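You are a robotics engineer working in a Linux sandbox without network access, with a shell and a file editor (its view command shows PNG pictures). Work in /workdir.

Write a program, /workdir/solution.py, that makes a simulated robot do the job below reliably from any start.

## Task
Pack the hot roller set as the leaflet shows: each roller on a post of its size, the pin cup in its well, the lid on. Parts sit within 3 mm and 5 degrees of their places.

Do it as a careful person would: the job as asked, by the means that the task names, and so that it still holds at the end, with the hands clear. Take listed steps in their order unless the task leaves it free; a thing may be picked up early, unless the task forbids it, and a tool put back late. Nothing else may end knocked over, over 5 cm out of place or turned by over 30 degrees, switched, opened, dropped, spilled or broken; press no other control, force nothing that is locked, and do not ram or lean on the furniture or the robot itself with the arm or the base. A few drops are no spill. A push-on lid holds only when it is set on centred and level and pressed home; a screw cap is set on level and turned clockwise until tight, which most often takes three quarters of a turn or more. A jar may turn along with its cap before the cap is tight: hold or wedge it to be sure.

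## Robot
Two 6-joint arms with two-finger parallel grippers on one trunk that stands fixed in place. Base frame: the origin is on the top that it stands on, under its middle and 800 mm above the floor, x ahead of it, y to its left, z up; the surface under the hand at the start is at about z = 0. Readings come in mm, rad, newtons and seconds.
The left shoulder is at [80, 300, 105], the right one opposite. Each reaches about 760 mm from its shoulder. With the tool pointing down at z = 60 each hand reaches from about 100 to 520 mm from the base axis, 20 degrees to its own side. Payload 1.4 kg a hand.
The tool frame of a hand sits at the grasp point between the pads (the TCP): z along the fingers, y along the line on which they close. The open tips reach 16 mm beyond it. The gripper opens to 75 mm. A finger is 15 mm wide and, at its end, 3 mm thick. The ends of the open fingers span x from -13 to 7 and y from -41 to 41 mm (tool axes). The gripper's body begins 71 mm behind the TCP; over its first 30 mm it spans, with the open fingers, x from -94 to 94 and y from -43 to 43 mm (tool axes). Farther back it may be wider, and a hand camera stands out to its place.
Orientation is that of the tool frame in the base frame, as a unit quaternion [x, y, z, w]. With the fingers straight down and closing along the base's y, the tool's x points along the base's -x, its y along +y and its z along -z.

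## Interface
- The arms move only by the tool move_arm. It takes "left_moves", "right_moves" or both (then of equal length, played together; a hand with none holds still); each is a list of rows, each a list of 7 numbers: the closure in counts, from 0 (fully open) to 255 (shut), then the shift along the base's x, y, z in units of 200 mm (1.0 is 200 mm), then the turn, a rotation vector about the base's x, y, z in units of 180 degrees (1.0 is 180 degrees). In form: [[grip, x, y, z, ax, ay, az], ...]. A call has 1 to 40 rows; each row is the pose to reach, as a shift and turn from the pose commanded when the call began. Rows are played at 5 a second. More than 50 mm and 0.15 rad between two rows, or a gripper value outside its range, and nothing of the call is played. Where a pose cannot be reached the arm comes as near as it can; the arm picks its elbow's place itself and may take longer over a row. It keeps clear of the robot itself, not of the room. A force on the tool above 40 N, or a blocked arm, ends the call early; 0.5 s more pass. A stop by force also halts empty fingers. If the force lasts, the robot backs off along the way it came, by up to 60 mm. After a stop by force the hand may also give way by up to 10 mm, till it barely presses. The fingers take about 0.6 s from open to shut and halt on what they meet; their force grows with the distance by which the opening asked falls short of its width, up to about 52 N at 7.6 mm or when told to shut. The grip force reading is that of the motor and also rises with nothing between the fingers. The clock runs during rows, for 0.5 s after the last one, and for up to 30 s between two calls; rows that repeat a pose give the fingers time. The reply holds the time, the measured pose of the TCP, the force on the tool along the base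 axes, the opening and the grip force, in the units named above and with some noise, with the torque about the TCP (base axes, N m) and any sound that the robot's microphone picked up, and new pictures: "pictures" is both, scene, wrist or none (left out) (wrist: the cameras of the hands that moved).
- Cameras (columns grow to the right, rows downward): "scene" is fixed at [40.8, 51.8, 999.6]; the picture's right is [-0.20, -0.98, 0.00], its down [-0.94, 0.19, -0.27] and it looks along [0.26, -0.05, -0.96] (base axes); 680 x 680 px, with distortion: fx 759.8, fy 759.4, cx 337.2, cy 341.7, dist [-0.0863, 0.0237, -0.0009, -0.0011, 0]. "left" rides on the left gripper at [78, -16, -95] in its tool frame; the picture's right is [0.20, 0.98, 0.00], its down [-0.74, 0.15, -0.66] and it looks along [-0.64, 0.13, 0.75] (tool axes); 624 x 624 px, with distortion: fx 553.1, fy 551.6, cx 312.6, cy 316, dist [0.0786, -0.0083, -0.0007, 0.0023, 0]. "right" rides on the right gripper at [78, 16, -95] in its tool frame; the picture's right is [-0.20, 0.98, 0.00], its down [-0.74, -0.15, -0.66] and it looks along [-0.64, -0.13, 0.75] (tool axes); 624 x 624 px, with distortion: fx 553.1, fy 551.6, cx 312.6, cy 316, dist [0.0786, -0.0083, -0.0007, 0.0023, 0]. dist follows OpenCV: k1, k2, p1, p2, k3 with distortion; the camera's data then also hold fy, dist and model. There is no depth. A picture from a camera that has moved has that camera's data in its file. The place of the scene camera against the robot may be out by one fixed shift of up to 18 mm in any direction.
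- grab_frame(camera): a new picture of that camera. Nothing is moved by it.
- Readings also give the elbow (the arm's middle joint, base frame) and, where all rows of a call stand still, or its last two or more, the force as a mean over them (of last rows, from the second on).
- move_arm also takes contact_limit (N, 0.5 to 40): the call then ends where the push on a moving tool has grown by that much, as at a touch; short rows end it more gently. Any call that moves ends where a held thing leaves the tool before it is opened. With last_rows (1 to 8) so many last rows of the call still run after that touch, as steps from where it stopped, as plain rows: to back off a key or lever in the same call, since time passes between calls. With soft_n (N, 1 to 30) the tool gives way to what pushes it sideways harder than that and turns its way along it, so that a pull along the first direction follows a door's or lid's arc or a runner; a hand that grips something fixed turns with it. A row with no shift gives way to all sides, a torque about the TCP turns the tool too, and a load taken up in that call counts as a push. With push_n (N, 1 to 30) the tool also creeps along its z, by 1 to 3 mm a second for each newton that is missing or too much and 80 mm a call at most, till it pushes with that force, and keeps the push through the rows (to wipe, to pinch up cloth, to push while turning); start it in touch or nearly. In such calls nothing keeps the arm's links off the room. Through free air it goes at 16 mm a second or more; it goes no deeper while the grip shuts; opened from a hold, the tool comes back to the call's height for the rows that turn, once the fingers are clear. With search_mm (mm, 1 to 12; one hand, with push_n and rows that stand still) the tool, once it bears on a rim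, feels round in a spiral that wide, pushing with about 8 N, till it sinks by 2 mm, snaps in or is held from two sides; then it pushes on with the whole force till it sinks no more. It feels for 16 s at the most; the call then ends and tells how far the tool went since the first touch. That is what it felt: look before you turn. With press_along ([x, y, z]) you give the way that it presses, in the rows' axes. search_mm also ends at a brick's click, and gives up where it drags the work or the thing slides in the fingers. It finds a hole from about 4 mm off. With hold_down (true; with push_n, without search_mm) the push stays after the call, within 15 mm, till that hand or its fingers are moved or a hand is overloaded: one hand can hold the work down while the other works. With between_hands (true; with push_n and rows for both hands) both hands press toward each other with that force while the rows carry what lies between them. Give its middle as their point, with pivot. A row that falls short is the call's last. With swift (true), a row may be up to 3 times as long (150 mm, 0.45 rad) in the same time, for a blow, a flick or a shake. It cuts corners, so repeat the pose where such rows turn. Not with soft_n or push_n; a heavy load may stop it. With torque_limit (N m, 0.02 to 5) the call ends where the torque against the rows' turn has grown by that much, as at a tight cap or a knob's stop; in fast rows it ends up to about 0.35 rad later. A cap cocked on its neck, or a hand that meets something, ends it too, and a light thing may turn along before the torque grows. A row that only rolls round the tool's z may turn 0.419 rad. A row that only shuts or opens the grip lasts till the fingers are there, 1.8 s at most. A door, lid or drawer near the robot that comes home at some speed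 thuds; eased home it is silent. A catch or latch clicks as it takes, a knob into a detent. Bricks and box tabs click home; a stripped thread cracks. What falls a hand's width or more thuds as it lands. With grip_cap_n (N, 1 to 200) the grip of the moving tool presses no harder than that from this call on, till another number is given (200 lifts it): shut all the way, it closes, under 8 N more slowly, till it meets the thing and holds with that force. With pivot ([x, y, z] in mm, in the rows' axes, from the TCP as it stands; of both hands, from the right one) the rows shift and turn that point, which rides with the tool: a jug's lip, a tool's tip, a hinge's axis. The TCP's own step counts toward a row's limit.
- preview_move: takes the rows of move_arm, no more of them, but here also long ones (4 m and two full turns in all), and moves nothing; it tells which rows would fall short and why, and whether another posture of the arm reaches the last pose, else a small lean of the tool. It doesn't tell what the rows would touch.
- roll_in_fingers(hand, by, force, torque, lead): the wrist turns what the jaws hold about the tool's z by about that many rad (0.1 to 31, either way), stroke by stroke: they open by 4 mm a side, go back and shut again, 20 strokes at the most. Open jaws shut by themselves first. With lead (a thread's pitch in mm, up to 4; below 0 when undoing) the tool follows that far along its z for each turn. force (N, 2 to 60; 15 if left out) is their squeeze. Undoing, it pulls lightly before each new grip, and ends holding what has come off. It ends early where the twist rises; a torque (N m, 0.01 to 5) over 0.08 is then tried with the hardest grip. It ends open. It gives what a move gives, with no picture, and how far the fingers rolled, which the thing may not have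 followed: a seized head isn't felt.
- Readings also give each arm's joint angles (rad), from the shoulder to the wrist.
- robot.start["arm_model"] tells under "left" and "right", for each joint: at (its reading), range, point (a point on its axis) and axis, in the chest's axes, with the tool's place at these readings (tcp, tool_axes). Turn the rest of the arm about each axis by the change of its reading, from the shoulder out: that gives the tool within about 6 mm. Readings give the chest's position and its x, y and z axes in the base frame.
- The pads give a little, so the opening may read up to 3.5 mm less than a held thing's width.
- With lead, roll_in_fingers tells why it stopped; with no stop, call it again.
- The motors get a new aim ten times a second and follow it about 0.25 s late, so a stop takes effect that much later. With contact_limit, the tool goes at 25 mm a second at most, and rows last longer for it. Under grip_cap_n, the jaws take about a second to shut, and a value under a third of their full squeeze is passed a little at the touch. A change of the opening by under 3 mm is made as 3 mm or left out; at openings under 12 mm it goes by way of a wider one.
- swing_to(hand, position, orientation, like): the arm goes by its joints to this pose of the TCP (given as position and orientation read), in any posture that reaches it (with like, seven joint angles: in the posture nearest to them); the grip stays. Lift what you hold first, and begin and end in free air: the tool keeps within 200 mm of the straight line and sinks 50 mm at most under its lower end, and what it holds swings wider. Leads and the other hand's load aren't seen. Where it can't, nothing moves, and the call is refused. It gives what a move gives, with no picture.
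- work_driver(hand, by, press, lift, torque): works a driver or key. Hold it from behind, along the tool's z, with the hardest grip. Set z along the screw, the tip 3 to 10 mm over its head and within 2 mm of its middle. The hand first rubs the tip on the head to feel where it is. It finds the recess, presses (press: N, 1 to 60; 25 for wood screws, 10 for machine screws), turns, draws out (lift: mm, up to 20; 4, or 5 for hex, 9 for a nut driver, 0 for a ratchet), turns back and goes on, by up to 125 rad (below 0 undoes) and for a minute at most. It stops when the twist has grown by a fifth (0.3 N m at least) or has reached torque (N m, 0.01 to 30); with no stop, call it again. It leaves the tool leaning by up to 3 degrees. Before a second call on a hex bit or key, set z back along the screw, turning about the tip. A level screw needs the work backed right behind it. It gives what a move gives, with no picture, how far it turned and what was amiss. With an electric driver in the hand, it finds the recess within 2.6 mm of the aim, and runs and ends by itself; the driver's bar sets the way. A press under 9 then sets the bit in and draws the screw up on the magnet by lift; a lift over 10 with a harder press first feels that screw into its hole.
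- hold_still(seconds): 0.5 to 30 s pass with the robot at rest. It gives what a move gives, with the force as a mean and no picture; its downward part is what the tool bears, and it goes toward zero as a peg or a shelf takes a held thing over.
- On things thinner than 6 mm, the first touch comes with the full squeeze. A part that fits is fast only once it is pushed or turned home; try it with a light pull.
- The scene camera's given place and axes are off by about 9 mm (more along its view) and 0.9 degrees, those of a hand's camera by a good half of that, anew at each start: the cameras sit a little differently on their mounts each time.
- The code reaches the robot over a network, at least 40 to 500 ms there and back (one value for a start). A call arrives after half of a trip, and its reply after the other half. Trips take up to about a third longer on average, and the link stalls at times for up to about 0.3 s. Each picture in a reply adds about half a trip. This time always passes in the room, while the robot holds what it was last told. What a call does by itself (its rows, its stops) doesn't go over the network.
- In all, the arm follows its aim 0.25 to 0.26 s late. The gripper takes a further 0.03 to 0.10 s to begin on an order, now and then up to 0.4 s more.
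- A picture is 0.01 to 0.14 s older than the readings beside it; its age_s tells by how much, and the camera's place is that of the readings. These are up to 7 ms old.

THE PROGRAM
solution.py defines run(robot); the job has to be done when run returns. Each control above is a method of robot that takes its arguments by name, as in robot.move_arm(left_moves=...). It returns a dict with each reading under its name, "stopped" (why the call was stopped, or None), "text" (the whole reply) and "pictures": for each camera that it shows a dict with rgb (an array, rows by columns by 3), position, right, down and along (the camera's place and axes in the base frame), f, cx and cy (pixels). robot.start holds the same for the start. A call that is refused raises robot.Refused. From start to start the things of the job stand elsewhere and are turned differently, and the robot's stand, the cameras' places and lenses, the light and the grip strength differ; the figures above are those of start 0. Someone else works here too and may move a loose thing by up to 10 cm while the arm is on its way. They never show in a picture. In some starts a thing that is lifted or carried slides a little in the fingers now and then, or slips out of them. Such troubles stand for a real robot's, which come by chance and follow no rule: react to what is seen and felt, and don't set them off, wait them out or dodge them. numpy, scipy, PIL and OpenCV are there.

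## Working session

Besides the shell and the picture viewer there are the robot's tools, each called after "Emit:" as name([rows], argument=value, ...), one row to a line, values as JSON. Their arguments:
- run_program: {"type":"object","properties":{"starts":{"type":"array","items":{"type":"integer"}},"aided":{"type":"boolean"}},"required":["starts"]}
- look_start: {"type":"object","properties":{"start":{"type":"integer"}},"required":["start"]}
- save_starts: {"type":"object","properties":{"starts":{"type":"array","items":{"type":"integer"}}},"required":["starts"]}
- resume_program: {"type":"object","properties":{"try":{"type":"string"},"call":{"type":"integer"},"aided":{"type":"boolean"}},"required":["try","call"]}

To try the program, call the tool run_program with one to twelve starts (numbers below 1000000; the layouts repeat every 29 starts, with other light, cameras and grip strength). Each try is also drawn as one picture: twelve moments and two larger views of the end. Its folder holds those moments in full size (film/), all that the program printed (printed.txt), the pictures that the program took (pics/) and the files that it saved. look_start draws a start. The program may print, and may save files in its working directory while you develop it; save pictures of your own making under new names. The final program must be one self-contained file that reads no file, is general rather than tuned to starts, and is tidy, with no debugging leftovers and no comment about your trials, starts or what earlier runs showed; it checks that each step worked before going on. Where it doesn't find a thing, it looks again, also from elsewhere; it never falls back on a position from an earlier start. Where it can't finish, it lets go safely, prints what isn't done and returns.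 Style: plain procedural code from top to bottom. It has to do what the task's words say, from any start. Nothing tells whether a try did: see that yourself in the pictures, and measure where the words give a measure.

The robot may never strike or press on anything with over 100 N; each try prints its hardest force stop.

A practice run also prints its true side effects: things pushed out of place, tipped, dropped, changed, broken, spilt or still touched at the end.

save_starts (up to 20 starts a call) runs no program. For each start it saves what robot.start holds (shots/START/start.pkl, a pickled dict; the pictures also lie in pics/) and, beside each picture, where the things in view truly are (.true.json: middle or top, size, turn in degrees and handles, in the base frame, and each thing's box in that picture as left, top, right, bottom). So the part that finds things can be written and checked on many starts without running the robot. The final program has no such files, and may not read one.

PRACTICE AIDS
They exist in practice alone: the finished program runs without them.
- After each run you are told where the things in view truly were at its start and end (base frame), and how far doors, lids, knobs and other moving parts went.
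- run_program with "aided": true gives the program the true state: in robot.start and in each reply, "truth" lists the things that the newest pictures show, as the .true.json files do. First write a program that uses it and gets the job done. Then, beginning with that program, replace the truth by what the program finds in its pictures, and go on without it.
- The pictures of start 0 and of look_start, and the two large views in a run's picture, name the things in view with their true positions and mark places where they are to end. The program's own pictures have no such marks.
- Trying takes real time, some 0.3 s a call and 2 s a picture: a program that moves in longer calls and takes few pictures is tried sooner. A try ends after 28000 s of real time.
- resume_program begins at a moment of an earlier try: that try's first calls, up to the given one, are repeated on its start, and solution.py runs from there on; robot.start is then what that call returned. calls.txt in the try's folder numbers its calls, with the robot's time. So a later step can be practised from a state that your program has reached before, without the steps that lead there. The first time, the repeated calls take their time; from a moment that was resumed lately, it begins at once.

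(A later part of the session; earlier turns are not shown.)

```bash
cd /workdir/dev; ls; cat p1.py
```

```text
T.sh
base.py
c1.py
c2.py
cols.pkl
drop.py
e.py
e1.py
e2.py
e3.py
ed.py
expo.py
f1.py
g.pkl
g1.py
g10.py
g11.py
g12.py
g13.py
g14.py
g2.py
g3.py
g4.py
g5.py
g6.py
g7.py
g8.py
g9.py
good_020.py
good_035.py
held.pkl
hook.py
kin.py
l1.py
l2.py
l3.py
l4.py
l5.py
l6.py
l7.py
l8.py
lidfind.pkl
lidposes.pkl
lidviews.pkl
m1.py
m10.py
m2.py
m3.py
m4.py
m5.py
m6.py
m7.py
m8.py
m9.py
mk.sh
mock.py
mont.py
old
old1_p1.py
old1_p2.py
old1_p3.py
p1.py
p2.py
p3.py
plot.py
poleD.pkl
pr.py
res.py
rp.py
scenes.pkl
self.pkl
sh.py
sv.py
t1.py
t2.py
t3.py
t4.py
t5.py
t6.py
t7.py
t_daz.py
trk.py
tu.py
u1.py
u2.py
u3.py
u4.py
u5.py
u6.py
u7.py
u8.py
views.pkl
vz.py
x1.py
x2.py
x3.py
x4.py
x5.py
y1.py
y2.py
z1.py
z2.py
z3.py
z4.py
z5.py
z6.py
z7.py
z8.py
"""Pack the hot roller set: each roller on a post of its size, the pin cup in its well, the lid on.

One Kalman filter holds the errors of both arms, the places of the cameras and the poses of all
things.  Each picture corrects it through the things' edges, and each move is planned from it.
Lengths are in mm, angles in rad, poses are 4 x 4 matrices.
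"""
from types import SimpleNamespace

import cv2
import numpy as np
from scipy.spatial import ConvexHull
from scipy.spatial.transform import Rotation

DEG = np.pi / 180
UP = np.array([0.0, 0, 1])
HANDS = ("left", "right")
SIZES = ("large", "medium", "small")
ROLLERS = [f"{size} roller {n}" for size in SIZES for n in (1, 2, 3)]
THINGS = ["case", "mat", *ROLLERS, "cup", "lid"]

# The part of the table that the arms can work on.
TABLE_X, TABLE_Y, TABLE_MIDDLE = (-60, 450), (-540, 540), np.array([280.0, 0, 0])

# The set.  A thing's frame lies in the middle of its foot, with z up.
MAT_HALF, MAT_HEIGHT = (149.3, 394.4), 5.0
PLATE_HALF, PLATE_TOP = (78.35, 118.4), 43.8
POST_TOP, WELL_Y, WELL_TOP, LID_SEAT = 94.0, -84.5, 55.6, 36.1
POST_X = {"large": 44.0, "medium": -4.0, "small": -46.0}
POST_Y = (85.0, 30.0, -25.0)
POST_RADIUS = {"large": 9.0, "medium": 7.0, "small": 5.0}
FLANGE_RADIUS = {"large": 18.0, "medium": 14.5, "small": 11.0}
BODY_RADIUS = {size: radius - 0.92 for size, radius in FLANGE_RADIUS.items()}
DISC_RADIUS = {"large": 9.85, "medium": 8.0, "small": 6.0}
ROLLER_HEIGHT = 62.0
CUP_HALF, CUP_HEIGHT = (33.8, 16.8), 39.7
LID_HALF, LID_HEIGHT = (121.5, 81.2), 79.6
HANDLE_HALF, HANDLE_FOOT, HANDLE_TOP = (35.0, 8.95), 90.7, 106.0
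PURPLE, PINK, TEAL, SALMON, WHITE, DULL, TINTED, DARK, LIGHT = range(9)
ROLLER_COLOUR = {"large": PURPLE, "medium": PINK, "small": TEAL}
PALE = ("case", "mat", "lid")

# The arms.  Per joint: friction's dead band, scatter of a move, backlash, and bending under the arm's weight.
JOINTS = [0, 1, 3, 4, 5, 6]
UPRIGHT = np.array([0, 0, 90, 90, 90, 0]) * DEG
DEAD_BAND = np.array([0.2, 0.63, 0.5, 0.34, 0.34, 0.28]) * DEG
SCATTER = np.array([0.2, 0.25, 0.32, 0.24, 0.23, 0.18]) * DEG
BACKLASH = np.array([0.16, 0.03, 0.01, 0.03, 0.07, 0.05]) * DEG
BENDING = np.array([0, 0.0009, 0.0015, 0.003, 0, 0])
FULL_OPENING = 75.0

S = SimpleNamespace()


class Setback(Exception):
    """A step did not work out."""


# ---------------------------------------------------------------------------- poses

def unit(v):
    return v / np.maximum(np.linalg.norm(v, axis=-1, keepdims=True), 1e-9)


def pose(position=(0, 0, 0), turn=(0, 0, 0)):
    """Poses from positions and rotation vectors; either may be a batch."""
    position, turn = np.broadcast_arrays(np.asarray(position, float), np.asarray(turn, float))
    T = np.zeros(position.shape[:-1] + (4, 4))
    T[..., :3, :3] = Rotation.from_rotvec(turn.reshape(-1, 3).copy()).as_matrix().reshape(turn.shape + (3,))
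    T[..., :3, 3], T[..., 3, 3] = position, 1
    return T


def about(axis, angle):
    """Turns about the x, y or z axis."""
    return pose(turn=np.multiply.outer(angle, np.eye(3)["xyz".index(axis)]))


def from_twist(twist):
    return pose(twist[..., :3], twist[..., 3:])


def to_twist(T):
    return np.r_[T[:3, 3], Rotation.from_matrix(T[:3, :3]).as_rotvec()]


def inverse(T):
    return np.linalg.inv(T)


def carry(T, points):
    """Points moved by a pose or by each of a batch of poses."""
    return points @ np.swapaxes(T[..., :3, :3], -1, -2) + T[..., None, :3, 3]


def adjoint(T):
    R = T[:3, :3]
    return np.block([[R, np.cross(T[:3, 3], R.T).T], [np.zeros((3, 3)), R]])


def from_axes(position, axes):
    return pose(position, Rotation.from_matrix(np.array(axes, float).T).as_rotvec())


# ---------------------------------------------------------------------------- arm kinematics

def forward(arm, q):
    """Tool pose, joint axes and points on them, seen from the arm's base; q may be a batch."""
    T, axes, points = pose(np.zeros(np.shape(q)[:-1] + (3,))), [], []
    for axis, point, angle in zip(arm.axes, arm.points, np.moveaxis(q - arm.at, -1, 0)):
        axes.append(T[..., :3, :3] @ axis)
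        points.append(T[..., :3, :3] @ point + T[..., :3, 3])
        T = T @ pose(point, np.multiply.outer(angle, axis)) @ pose(-point)
    return T @ arm.tool, np.array(axes), np.array(points)


def new_arm(model, chest):
    """An arm's model, restated for the posture in which its axes lie along the base's."""
    points = np.array(model["point"], float)[JOINTS] + chest
    base = points[0] * (1, 1, 0)
    arm = SimpleNamespace(base=base, points=points - base, axes=unit(np.array(model["axis"], float)[JOINTS]),
                          at=np.array(model["at"])[JOINTS], limits=np.array(model["range"])[JOINTS],
                          tool=from_axes(model["tcp"] + chest - base, model["tool_axes"]),
                          offsets=np.zeros(6), lash=np.zeros(6), sag=np.zeros(6), q=None, aim=None,
                          width=FULL_OPENING, opening=FULL_OPENING, parked=None,
                          fingers_seen=False, calibrated=False, barred=[], tries=0)
    arm.tool, arm.axes, arm.points = forward(arm, UPRIGHT)
    arm.at = UPRIGHT
    return arm


def backward(arm, T):
    """Joint angles for a batch of tool poses, elbow up; NaN where out of reach."""
    shoulder, elbow, wrist = (complex(p[0], p[2]) for p in arm.points[1:4])
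    centre = np.array([arm.points[5, 0], 0, arm.points[4, 2]])
    moved = T @ inverse(arm.tool)
    target = carry(moved, centre[None])[..., 0, :]
    yaw = np.arctan2(target[..., 1], target[..., 0])
    M = about("z", -yaw) @ moved
    pitch = np.arctan2(M[..., 0, 2], M[..., 2, 2])
    lean = -np.arcsin(np.clip(M[..., 1, 2], -1, 1))
    roll = np.arctan2(M[..., 1, 0], M[..., 1, 1])
    upper, fore = elbow - shoulder, wrist - elbow
    reach = (np.hypot(target[..., 0], target[..., 1]) + 1j * target[..., 2] - shoulder
             - (complex(centre[0], centre[2]) - wrist) * np.exp(-1j * pitch))
    cosine = (abs(reach) ** 2 - abs(upper) ** 2 - abs(fore) ** 2) / (2 * abs(upper) * abs(fore))
    bend = np.arccos(np.clip(cosine, -1, 1)) - np.angle(upper / fore)
    lift = np.angle((upper + fore * np.exp(-1j * bend)) / reach)
    signs = np.sign([arm.axes[0, 2], 1, 1, 1, arm.axes[4, 0], arm.axes[5, 2]])
    q = UPRIGHT + signs * np.stack([yaw, lift, bend, pitch - lift - bend, lean, roll], -1)
    return np.where(np.abs(cosine)[..., None] < 1, q, np.nan)


def true_joints(arm, q):
    """Where the joints stand when they read q."""
    tool, _, p = forward(arm, q)
    weights = (((p[1] + p[2]) / 2, 0.012, 2), ((p[2] + p[3]) / 2, 0.009, 3), (p[4], 0.005, 4),
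               (carry(tool, np.array([[-30, 0, -110]]))[0], 0.009, 6))
    radial = unit(p[3] * (1, 1, 0))
    torque = sum(weight * ((centre - p) @ radial) * (np.arange(6) < last) for centre, weight, last in weights)
    return q + arm.offsets + BENDING * torque - arm.lash


# ---------------------------------------------------------------------------- the filter

def kind_of(name):
    return name.split()[0]


def slot(name):
    first = 6 * S.slots.index(name)
    return slice(first, first + 6)


def loosen(name, shift, turn, axes=np.eye(4)):
    """Add doubt to a frame's pose, along and about axes that are given in that frame."""
    root = adjoint(axes) * np.r_[np.broadcast_to(shift, 3), np.broadcast_to(turn, 3)]
    root[5] *= kind_of(name) not in SIZES
    S.cov[slot(name), slot(name)] += root @ root.T


def set_frame(name, parent, T, shift, turn):
    """Begin a frame anew at the pose T on its parent, with this much doubt."""
    S.frames[name] = SimpleNamespace(parent=parent, pose=T)
    S.cov[slot(name), :] = S.cov[:, slot(name)] = 0
    loosen(name, shift, turn)


def locate(name):
    """A frame's pose in the room, and how its twist depends on the filter's errors."""
    if name is None:
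        return np.eye(4), np.zeros((6, len(S.cov)))
    frame = S.frames[name]
    T, slope = locate(frame.parent)
    if name in HANDS:
        arm = S.arms[name]
        tool, axes, points = forward(arm, true_joints(arm, arm.q))
        slope[:, slot(name + " joints")] += adjoint(T) @ np.hstack([np.cross(points, axes), axes]).T
        T = T @ tool
    T = T @ frame.pose
    slope[:, slot(name)] += adjoint(T)
    return T, slope


def where(name):
    return locate(name)[0]


def relation(camera, name):
    """A frame's pose as a camera should see it, and its slope in the frame's own axes."""
    (C, camera_slope), (T, slope) = locate(camera), locate(name)
    return inverse(C) @ T, adjoint(inverse(T)) @ (slope - camera_slope)


def correct(camera, name, match):
    """Take a fitted pose into the filter."""
    applied = np.zeros(len(S.cov))
    for _ in range(3):
        expected, slope = relation(camera, name)
        gain = S.cov @ slope.T @ np.linalg.inv(np.eye(6) + match.weight @ slope @ S.cov @ slope.T)
        gap = to_twist(inverse(match.pose) @ expected) - slope @ applied
        step = gain @ (match.pull - match.weight @ gap) - applied
        applied += step
        for key, frame in S.frames.items():
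            frame.pose = frame.pose @ from_twist(step[slot(key)])
        for hand, arm in S.arms.items():
            arm.offsets = arm.offsets + step[slot(hand + " joints")]
    S.cov -= gain @ match.weight @ slope @ S.cov
    S.cov = (S.cov + S.cov.T) / 2


def take_readings(reply):
    for hand, arm in S.arms.items():
        q = np.array(reply[hand + "_joint angles"])[JOINTS]
        change = np.zeros(6) if arm.q is None else q - arm.q
        arm.lash = np.clip(arm.lash + change, -BACKLASH, BACKLASH)
        arm.q, arm.width = q, reply[hand + "_gripper_width"]
        arm.aim = q + arm.sag if arm.aim is None else arm.aim
        if np.abs(change).max() > 0.0015:
            drift = DEG * np.sqrt(0.02 ** 2 + 0.08 ** 2 * np.linalg.norm(change))
            loosen(hand + " joints", drift, drift)


def picture_pose(picture):
    return from_axes(picture["position"], [picture["right"], picture["down"], picture["along"]])


def doubt_arm(hand, share):
    loosen(hand + " base", share * np.array([12, 6, 5]), share * DEG)
    loosen(hand + " joints", share * 0.8 * DEG, share * np.array([3.2, 2.2, 2.2]) * DEG)


def begin(robot):
    """Set the filter up from the first readings."""
    start = robot.start
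    S.robot, S.frames, S.rng = robot, {}, np.random.default_rng(0)
    S.focus, S.origins, S.ends_known = TABLE_MIDDLE, {}, set()
    S.dazzled = [hand for hand in HANDS if glare(start["pictures"][hand]).mean() > 0.4]
    S.slots = [hand + part for hand in HANDS for part in ("", " base", " joints", " camera")]
    S.slots += ["scene camera", *THINGS]
    S.cov = np.zeros((6 * len(S.slots),) * 2)
    chest = np.array(start["chest position"], float)
    S.arms = {hand: new_arm(start["arm_model"][hand], chest) for hand in HANDS}
    take_readings(start)
    for hand, arm in S.arms.items():
        mount = inverse(pose(arm.base) @ forward(arm, arm.q)[0]) @ picture_pose(start["pictures"][hand])
        set_frame(hand + " base", None, pose(arm.base), 0, 0)
        set_frame(hand, hand + " base", np.eye(4), 3, 0.7 * DEG)
        set_frame(hand + " camera", hand, mount, (3.5, 3.5, 7), 0.4 * DEG)
        doubt_arm(hand, 1.0)
    set_frame("scene camera", None, picture_pose(start["pictures"]["scene"]), (9, 9, 14), 0.8 * DEG)
    for hand in HANDS:
        see_fingers(new_view(hand, start["pictures"][hand]), hand)


# ---------------------------------------------------------------------------- shapes

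def line(a, b, count, stripe=0):
    """Edge samples: point, direction, and whether it is a bright stripe rather than a step."""
    a, b = np.array(a, float), np.array(b, float)
    along = (np.arange(count)[:, None] + 0.5) / count
    return np.c_[a + (b - a) * along, np.tile([*unit(b - a), stripe], (count, 1))]


def ring(x, y, z, radius, count):
    a = (np.arange(count) + 0.5) * 2 * np.pi / count
    return np.c_[x + radius * np.cos(a), y + radius * np.sin(a), z + 0 * a, -np.sin(a), np.cos(a), 0 * a, 0 * a]


def flanks(x, y, low, high, eye, count):
    """The two outlines of an upright cone between the (height, radius) pairs low and high."""
    (z0, r0), (z1, r1) = low, high
    towards = complex(eye[0] - x, eye[1] - y)
    cosine = (r0 + (r1 - r0) * (eye[2] - z0) / (z1 - z0)) / max(abs(towards), 1e-6)
    if abs(cosine) >= 1:
        return []
    angles = np.angle(towards) + np.arccos(cosine) * np.array([1, -1])
    return [line((x + r0 * c, y + r0 * s, z0), (x + r1 * c, y + r1 * s, z1), count)
            for c, s in zip(np.cos(angles), np.sin(angles))]


def box_edges(centre, half, spacing, rounding=0.0, eye=None, faces=(1, -1, 0)):
    """Edges round the top (1), round the foot (-1) and at the corners (0); rounded ones only as outlines."""
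    X, Y, Z = np.eye(3)
    pairs = [(side, up * Z) for up in faces if up for side in (X, -X, Y, -Y)]
    pairs += [(a, b) for a in (X, -X) for b in (Y, -Y) if 0 in faces]
    edges = []
    for first, second in pairs:
        middle = centre + (first + second) * (np.array(half) - rounding)
        along = np.cross(first, second) * (np.array(half) - rounding - 1)
        if rounding:
            a, b = (eye - middle) @ first - rounding, (eye - middle) @ second - rounding
            if a * b >= 0:
                continue
            middle = middle + rounding * unit(abs(b) * first + abs(a) * second)
        edges.append(line(middle - along, middle + along, int(2 * np.linalg.norm(along) / spacing) + 1))
    return edges


def rim(y, z, half, spacing):
    return box_edges((0, y, z), (*half, 0), spacing, faces=(1,))


def outline(name, eye):
    """Samples of the edges that a thing, or a hand's fingers, can show to an eye."""
    kind = kind_of(name)
    if kind in SIZES:
        flange, body = FLANGE_RADIUS[kind], BODY_RADIUS[kind]
        edges = [ring(0, 0, z, radius, 22) for z, radius in (
            (62.1, DISC_RADIUS[kind]), (62, flange - 1.15), (61.1, flange), (58, flange), (6.35, body),
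            (4.15, flange), (0.2, flange))]
        edges += flanks(0, 0, (7, body), (56, body), eye, 16)
    elif kind == "case":
        edges = box_edges((0, 0, 19.5), (85, 125, 16.6), 9, 8.3, eye)
        edges += box_edges((0, 0, 39.6), (*PLATE_HALF, 4.2), 6, 1.0, eye, faces=(1,))
< truncated lines 444-497 >
...WHITE), patch(rim(0, 0, (112, 140), 50), up, DULL),
                 *walls((85, 125), [20], 28, SALMON)]
    elif kind == "cup":
        parts = [patch(rim(0, CUP_HEIGHT, (30, 13.5), 9), up, PURPLE), *walls(CUP_HALF, [10, 30], 14, PURPLE)]
    elif kind == "lid":
        parts = [patch(rim(0, HANDLE_TOP, (31, 4), 6), up, SALMON), *walls(HANDLE_HALF, [99], 14, SALMON),
                 patch(rim(0, LID_HEIGHT, (112, 72), 14) + rim(0, LID_HEIGHT, (75, 40), 14), up, TINTED)]
    elif kind in HANDS:
        w = S.arms[kind].width / 2
        parts = [patch([(7.7, side * (w + y), z) for side in (1, -1) for z in (8, 0, -8, -16)], (1, 0, -1), colour)
                 for y, colour in ((1.5, DARK), (10, LIGHT))]
        parts += [patch([(-5 - z, side * (w - y), 13 - 1.15 * z) for side in (1, -1) for z in (3, 9, 15, 21)],
                        (1, 0, -1), colour) for y, colour in ((-2, DARK), (3, LIGHT))]
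    else:
        parts = [np.zeros((0, 7))]
    return np.vstack(parts)


def hull(points):
    """A convex solid as 18 planes (n, d): inside, n . p + d < 0 for all of them."""
    planes = np.unique(ConvexHull(np.vstack(points)[:, :3]).equations.round(5) + 0.0, axis=0)
    return np.resize(planes, (18, 4))


def block(half, low, high, y=0):
    return hull([(a * half[0], y + b * half[1], z) for a in (1, -1) for b in (1, -1) for z in (low, high)])


def column(radius, low, high, x=0, y=0):
    return hull([ring(x, y, low, radius, 16), ring(x, y, high, radius, 16)])


def solids(kind):
    """The opaque parts of a thing."""
    if kind in SIZES:
        flange = FLANGE_RADIUS[kind]
        return [column(BODY_RADIUS[kind], 0, 61), column(flange, 58, 61), column(flange - 1.15, 58, 62),
                column(flange, 0.2, 4.1)]
    if kind == "case":
        posts = [column(POST_RADIUS[size] - cut, 40, top, x, y) for size, x in POST_X.items() for y in POST_Y
                 for cut, top in ((0, 89), (2.5, POST_TOP))]
        return [block((82.5, 122.5), 5, 33.5), block((78, 118), 0, PLATE_TOP - 0.3),
                block((37.8, 22.3), 40, WELL_TOP, WELL_Y), *posts]
    if kind == "cup":
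        return [block(CUP_HALF, 0, CUP_HEIGHT)]
    if kind == "lid":
        return [block(np.subtract(LID_HALF, 0.6), 0, LID_HEIGHT), block((30, 5), LID_HEIGHT, HANDLE_TOP - 1),
                block(np.subtract(HANDLE_HALF, 0.9), HANDLE_FOOT + 0.9, HANDLE_TOP - 0.9)]
    return [block(MAT_HALF, -MAT_HEIGHT, -1.5)]


def finger_corners(width):
    """Cross-sections of both fingers from the tip to the gripper's body, in the tool frame."""
    sections = ((13.1, -5, 7.7, 2.2), (-13.6, -28, 7.7, 6.7), (-64, -72, 8.3, 27.5))
    return np.array([[[(x, side * (width / 2 + y), z) for x in (far, near) for y in (0, thick)]
                      for z, far, near, thick in sections] for side in (1, -1)])


def placed(planes, T):
    return np.array(planes) @ inverse(T)


def rod(a, b, radius):
    axis = unit(b - a)
    tilt = unit(np.cross((0, 0, 1), axis)) * np.arccos(axis[2])
    return placed([column(radius, -radius, np.linalg.norm(b - a) + radius)], pose(a, tilt))


def arm_solids(hand):
    arm, tool = S.arms[hand], where(hand)
    fingers = [hull(finger[n:n + 2]) for finger in finger_corners(arm.width) for n in (0, 1)]
    joints = carry(where(hand + " base"), forward(arm, true_joints(arm, arm.q))[2])
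    return np.concatenate([placed(fingers + [GRIPPER_BODY], tool),
                           *(rod(a, b, 38) for a, b in zip(joints[1:4], joints[2:5]))])


SOLIDS = {kind_of(name): np.array(solids(kind_of(name))) for name in THINGS}
GRIPPER_BODY = placed([block((46, 55), -190, -64)], pose((-38, 0, 0)))[0]


# ---------------------------------------------------------------------------- pictures

def ramp(value, low, high):
    return np.clip((value - low) / (high - low), 0, 1)


def colour_maps(rgb):
    """How well each pixel suits each colour; hues are judged round a slightly blue grey."""
    smooth = cv2.GaussianBlur(rgb.astype(np.float32), (0, 0), 0.7)
    red, green, blue = np.moveaxis(np.log(smooth + 12), 2, 0)
    chroma = (red - green - 0.01) + 1j * (blue - green - 0.06)
    strength = np.abs(chroma)
    hues = [ramp(strength, 0.05, 0.15) * ramp(np.abs(np.angle(chroma * np.exp(-1j * hue * DEG))) / DEG, wide + 12, wide)
            for hue, wide in ((62, 20), (22, 13), (185, 28), (-1, 25))]
    white = ramp(smooth.min(2), 95, 165) * ramp(strength, 0.26, 0.16)
    tinted = ramp(0.83 * chroma.real + 0.55 * chroma.imag, 0.04, 0.1)
    dark = ramp(smooth.max(2), 100, 55)
    return np.dstack([*hues, white, 1 - white, tinted, dark, 1 - dark]).astype(np.float32)


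def edge_directions(image):
    """Per pixel: the doubled angle of the edge through it, as a vector no longer than one."""
    gx, gy = (cv2.Sobel(image, cv2.CV_32F, n, 1 - n, scale=1 / 8) for n in (1, 0))
    xx, xy, yy = (cv2.GaussianBlur(v.sum(2), (0, 0), 1.2) for v in (gx * gx, gx * gy, gy * gy))
    return np.dstack([xx - yy, 2 * xy]) / (np.hypot(xx - yy, 2 * xy) + 0.012 ** 2)[..., None]


def glare(picture):
    """Where a picture is burnt out to plain white."""
    return cv2.erode((picture["rgb"].min(2) > 240).astype(np.uint8), np.ones((3, 3), np.uint8))[..., None]


def new_view(camera, picture):
    image = cv2.GaussianBlur(np.sqrt(picture["rgb"].astype(np.float32) / 255 + 0.02), (0, 0), 0.8)
    return SimpleNamespace(camera=camera + " camera", image=image, size=np.array(image.shape[1::-1]),
                           dazzled=camera in S.dazzled, glare=glare(picture) * (camera in S.dazzled),
                           colours=colour_maps(picture["rgb"]), directions=edge_directions(image),
                           focal=(float(picture["f"]), float(picture.get("fy", picture["f"]))),
                           centre=(float(picture["cx"]), float(picture["cy"])),
                           distortion=[float(k) for k in picture.get("dist", [0] * 4)[:4]])


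def project(view, points):
    """Pixels of points given in the camera's frame."""
    k1, k2, p1, p2 = view.distortion
    depth = np.maximum(points[..., 2], 1)
    x, y = np.clip(points[..., 0] / depth, -1, 1), np.clip(points[..., 1] / depth, -1, 1)
    r2 = x * x + y * y
    scale = 1 + (k1 + k2 * r2) * r2 + 2 * (p1 * y + p2 * x)
    return np.stack([(x * scale + p2 * r2) * view.focal[0] + view.centre[0],
                     (y * scale + p1 * r2) * view.focal[1] + view.centre[1]], -1)


def sample(maps, pixels, channel):
    """Values of a stack of maps at pixels, zero outside the picture."""
    u, v = (pixels[..., n].round().astype(int) for n in (0, 1))
    inside = (u >= 0) & (u < maps.shape[1]) & (v >= 0) & (v < maps.shape[0])
    return maps[v * inside, u * inside, channel] * inside


def hidden(points, planes, grown):
    """Which points a camera at the origin cannot see for the solids, grown by so much."""
    slope = np.einsum("spk,nk->nsp", planes[..., :3], points, optimize=True)
    crossing = (grown - planes[..., 3]) / np.where(slope == 0, 1e-9, slope)
    enters = np.where(slope < 0, crossing, -np.inf).max(2)
    leaves = np.where(slope >= 0, crossing, np.inf).min(2)
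    return ((enters < leaves) & (enters < 1) & (leaves > 0)).any(1)


def blockers(view, name):
    """The solids of the arms and of all other things, in the camera's frame.  Off the table the lid is seen through."""
    parts = [arm_solids(hand) for hand in HANDS if hand != name]
    for thing in THINGS:
        if thing in S.frames and thing != name:
            clear = thing == "lid" and S.frames[thing].parent is not None
            parts.append(placed(SOLIDS[kind_of(thing)][int(clear):], where(thing)))
    return np.concatenate(parts) @ where(view.camera)


def in_sight(view, name, seen, samples, others, border=-4):
    """Those samples of a thing at the pose `seen` that are inside the picture and not hidden."""
    points = carry(seen, samples[:, :3])
    pixels = project(view, points)
    keep = (points[:, 2] > 20) & ((pixels > -border) & (pixels < view.size + border)).all(1)
    samples, points = samples[keep], points[keep]
    keep = ~hidden(points, others, 0.3)
    if name in THINGS:
        keep &= ~hidden(points, placed(SOLIDS[kind_of(name)], seen), -0.15)
    return samples[keep]


def edges_in_sight(view, name, seen, others, border=-4):
    """Visible edge samples, their pixels and normals there, and the pixels' slope by the thing's twist."""
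    edges = in_sight(view, name, seen, outline(name, inverse(seen)[:3, 3]), others, border)
    pixels = project(view, carry(seen, edges[:, :3]))
    tangents = project(view, carry(seen, edges[:, :3] + 0.1 * edges[:, 3:6])) - pixels
    normals = unit(tangents[:, ::-1] * (1, -1))
    steps = np.repeat([0.05, 0.0005], 3)
    moved = project(view, carry(seen @ from_twist(np.diag(steps)), edges[:, :3])) - pixels
    return edges, pixels, normals, (moved * normals).sum(2).T / steps


def colour_match(view, poses, samples, maps):
    """For each pose, how well the colours suit the samples that face the camera."""
    poses, samples = poses.astype(np.float32), samples.astype(np.float32)
    points = carry(poses, samples[:, :3])
    normals = samples[:, 3:6] @ np.swapaxes(poses[:, :3, :3], 1, 2)
    facing = np.clip(-(normals * unit(points)).sum(2) - 0.15, 0, 0.5)
    return (facing * sample(maps, project(view, points), samples[:, 6].astype(int))).sum(1) / (facing.sum(1) + 1e-6)


def edge_match(view, poses, edges, directions):
    """For each pose, how well the picture's edges run along the samples."""
    poses, edges = poses.astype(np.float32), edges.astype(np.float32)
    pixels, ahead = (project(view, carry(poses, edges[:, :3] + step * edges[:, 3:6])) for step in (0, 1))
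    u, v = np.moveaxis(unit(ahead - pixels), -1, 0)
    return (sample(directions, pixels, 0) * (v * v - u * u) - sample(directions, pixels, 1) * 2 * u * v).mean(1)


def lock_on(view, name, expected, spread, others):
    """Search by ever finer random draws, where a thing may be too far off for its edges to be followed."""
    edges, _, _, slopes = edges_in_sight(view, name, expected, others, 50)
    blur = np.sqrt(((slopes @ spread) * slopes).sum(1).mean()) / 3 if len(edges) > 20 else 0
    if blur < 0.8:
        return expected
    lines_unique = 3 * blur * np.median(carry(expected, edges[:, :3])[:, 2]) / view.focal[0] < 10
    edges = S.rng.permutation(edges[(edges[:, 6] == 0) | lines_unique])[:260]
    colours = in_sight(view, name, expected, skin(kind_of(name)), others, 50)
    values, vectors = np.linalg.eigh(spread)
    root = vectors * np.sqrt(np.maximum(values, 0))
    draws = 1.2 * S.rng.normal(size=(int(np.clip(400 * blur, 600, 5000)), 6))
    for stage, keep in enumerate((60, 40, 24, 12, 6, 1)):
        sigma = max(min(blur, 14) * 0.68 ** stage, 1.2)
        poses = expected @ from_twist(draws @ root.T)
        score = edge_match(view, poses, edges, cv2.GaussianBlur(view.directions, (0, 0), sigma))
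        score -= 0.002 * (draws ** 2).sum(1)
        if len(colours):
            score += 0.5 * colour_match(view, poses, colours, view.colours)
        best = draws[np.argsort(-score)[:keep]]
        children = np.repeat(best, 720 // keep, 0)
        draws = np.vstack([best, children + 0.4 * 0.62 ** stage * S.rng.normal(size=children.shape)])
    return expected @ from_twist(root @ best[0])


def edge_candidates(view, pixels, normals, stripes, span):
    """Offsets and merits of the four strongest edges across each sample."""
    across = np.arange(-span - 3, span + 4)[:, None] * normals[:, None]
    profile = 0
    for along in (-1.5, 0, 1.5):
        at = (pixels[:, None] + across + along * normals[:, None, ::-1] * (1, -1)).astype(np.float32)
        profile = profile + cv2.remap(view.image, at, None, cv2.INTER_LINEAR, borderMode=cv2.BORDER_REPLICATE) / 3
    step = np.linalg.norm(profile[:, 4:-2] - profile[:, 2:-4], axis=2) / 2
    grey = profile.sum(2) / 1.73
    stripe = grey[:, 3:-3] / 2 - np.maximum(grey[:, :-6], grey[:, 6:]) / 4 - (grey[:, :-6] + grey[:, 6:]) / 8
    strength = np.where(stripes[:, None] > 0, np.maximum(stripe, 0), step)
    before, here, after = strength[:, :-2], strength[:, 1:-1], strength[:, 2:]
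    peaks = np.where((here > before) & (here >= after), here, 0)
    fraction = np.clip((before - after) / 2 / np.minimum(before - 2 * here + after, -1e-9), -0.5, 0.5)
    order = np.argsort(-peaks, 1)[:, :4]
    peaks = np.take_along_axis(peaks, order, 1)
    return order - span + 1 + np.take_along_axis(fraction, order, 1), peaks ** 2 / (peaks ** 2 + 0.008 ** 2)


def fit(view, name):
    """Fit a thing's edges to a picture.  Gives None where too little of it is in sight."""
    if view.dazzled and name in PALE:
        return None
    expected, slope = relation(view.camera, name)
    spread = slope @ S.cov @ slope.T
    others = blockers(view, name)
    seen = lock_on(view, name, expected, spread, others)
    worth, blur = (6, 1.5) if view.dazzled else (40, 0.4)
    for span in (9, 6, 4, 3):
        edges, pixels, normals, slopes = edges_in_sight(view, name, seen, others)
        if len(edges) < 25:
            return None
        offsets, merits = edge_candidates(view, pixels, normals, edges[:, 6], span)
        swelling = ((pixels - pixels.mean(0)) * normals).sum(1) / np.linalg.norm(pixels.std(0))
        prior, twist, swell = to_twist(inverse(seen) @ expected), np.zeros(6), 0
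        for sigma in np.geomspace(span / 2.5, max(0.6, span / 6), 7):
            shares = merits * np.exp(-0.5 * ((offsets - (slopes @ twist + swell * swelling)[:, None]) / sigma) ** 2)
            shares /= shares.sum(1, keepdims=True) + 0.15
            terms = np.c_[slopes, swelling, (shares * offsets).sum(1) / (shares.sum(1) + 1e-9)]
            sums = terms.T @ (terms * shares.sum(1, keepdims=True)) * min(1, worth / (shares.sum() + 1e-9)) / sigma ** 2
            # Blur makes a thing look a little larger or smaller; that must not be taken for distance.
            blame = sums[6] / (sums[6, 6] + 1 / blur ** 2)
            sums -= np.outer(sums[6], blame)
            weight, pull = sums[:6, :6], sums[:6, 7]
            twist = prior + spread @ np.linalg.solve(np.eye(6) + weight @ spread, pull - weight @ prior)
            swell = blame[7] - blame[:6] @ twist
        seen = seen @ from_twist(twist)
    shown = sample(view.glare, pixels, 0) == 0
    if shown.sum() < 25:
        return None
    normals, shares = normals[shown], shares[shown].sum(1, keepdims=True)
    borne, asked = normals.T @ (normals * shares), normals.T @ normals
    weakest = np.linalg.eigvals(np.linalg.solve(asked + 2 * np.eye(2), borne + np.eye(2))).real.min()
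    colours = in_sight(view, name, seen, skin(kind_of(name)), others)
    colour = colour_match(view, seen[None], colours, view.colours)[0] if len(colours) > 3 else None
    return SimpleNamespace(pose=seen, weight=weight, pull=pull - weight @ twist, count=len(shares),
                           support=shares.mean(), weakest=weakest, colour=colour)
```

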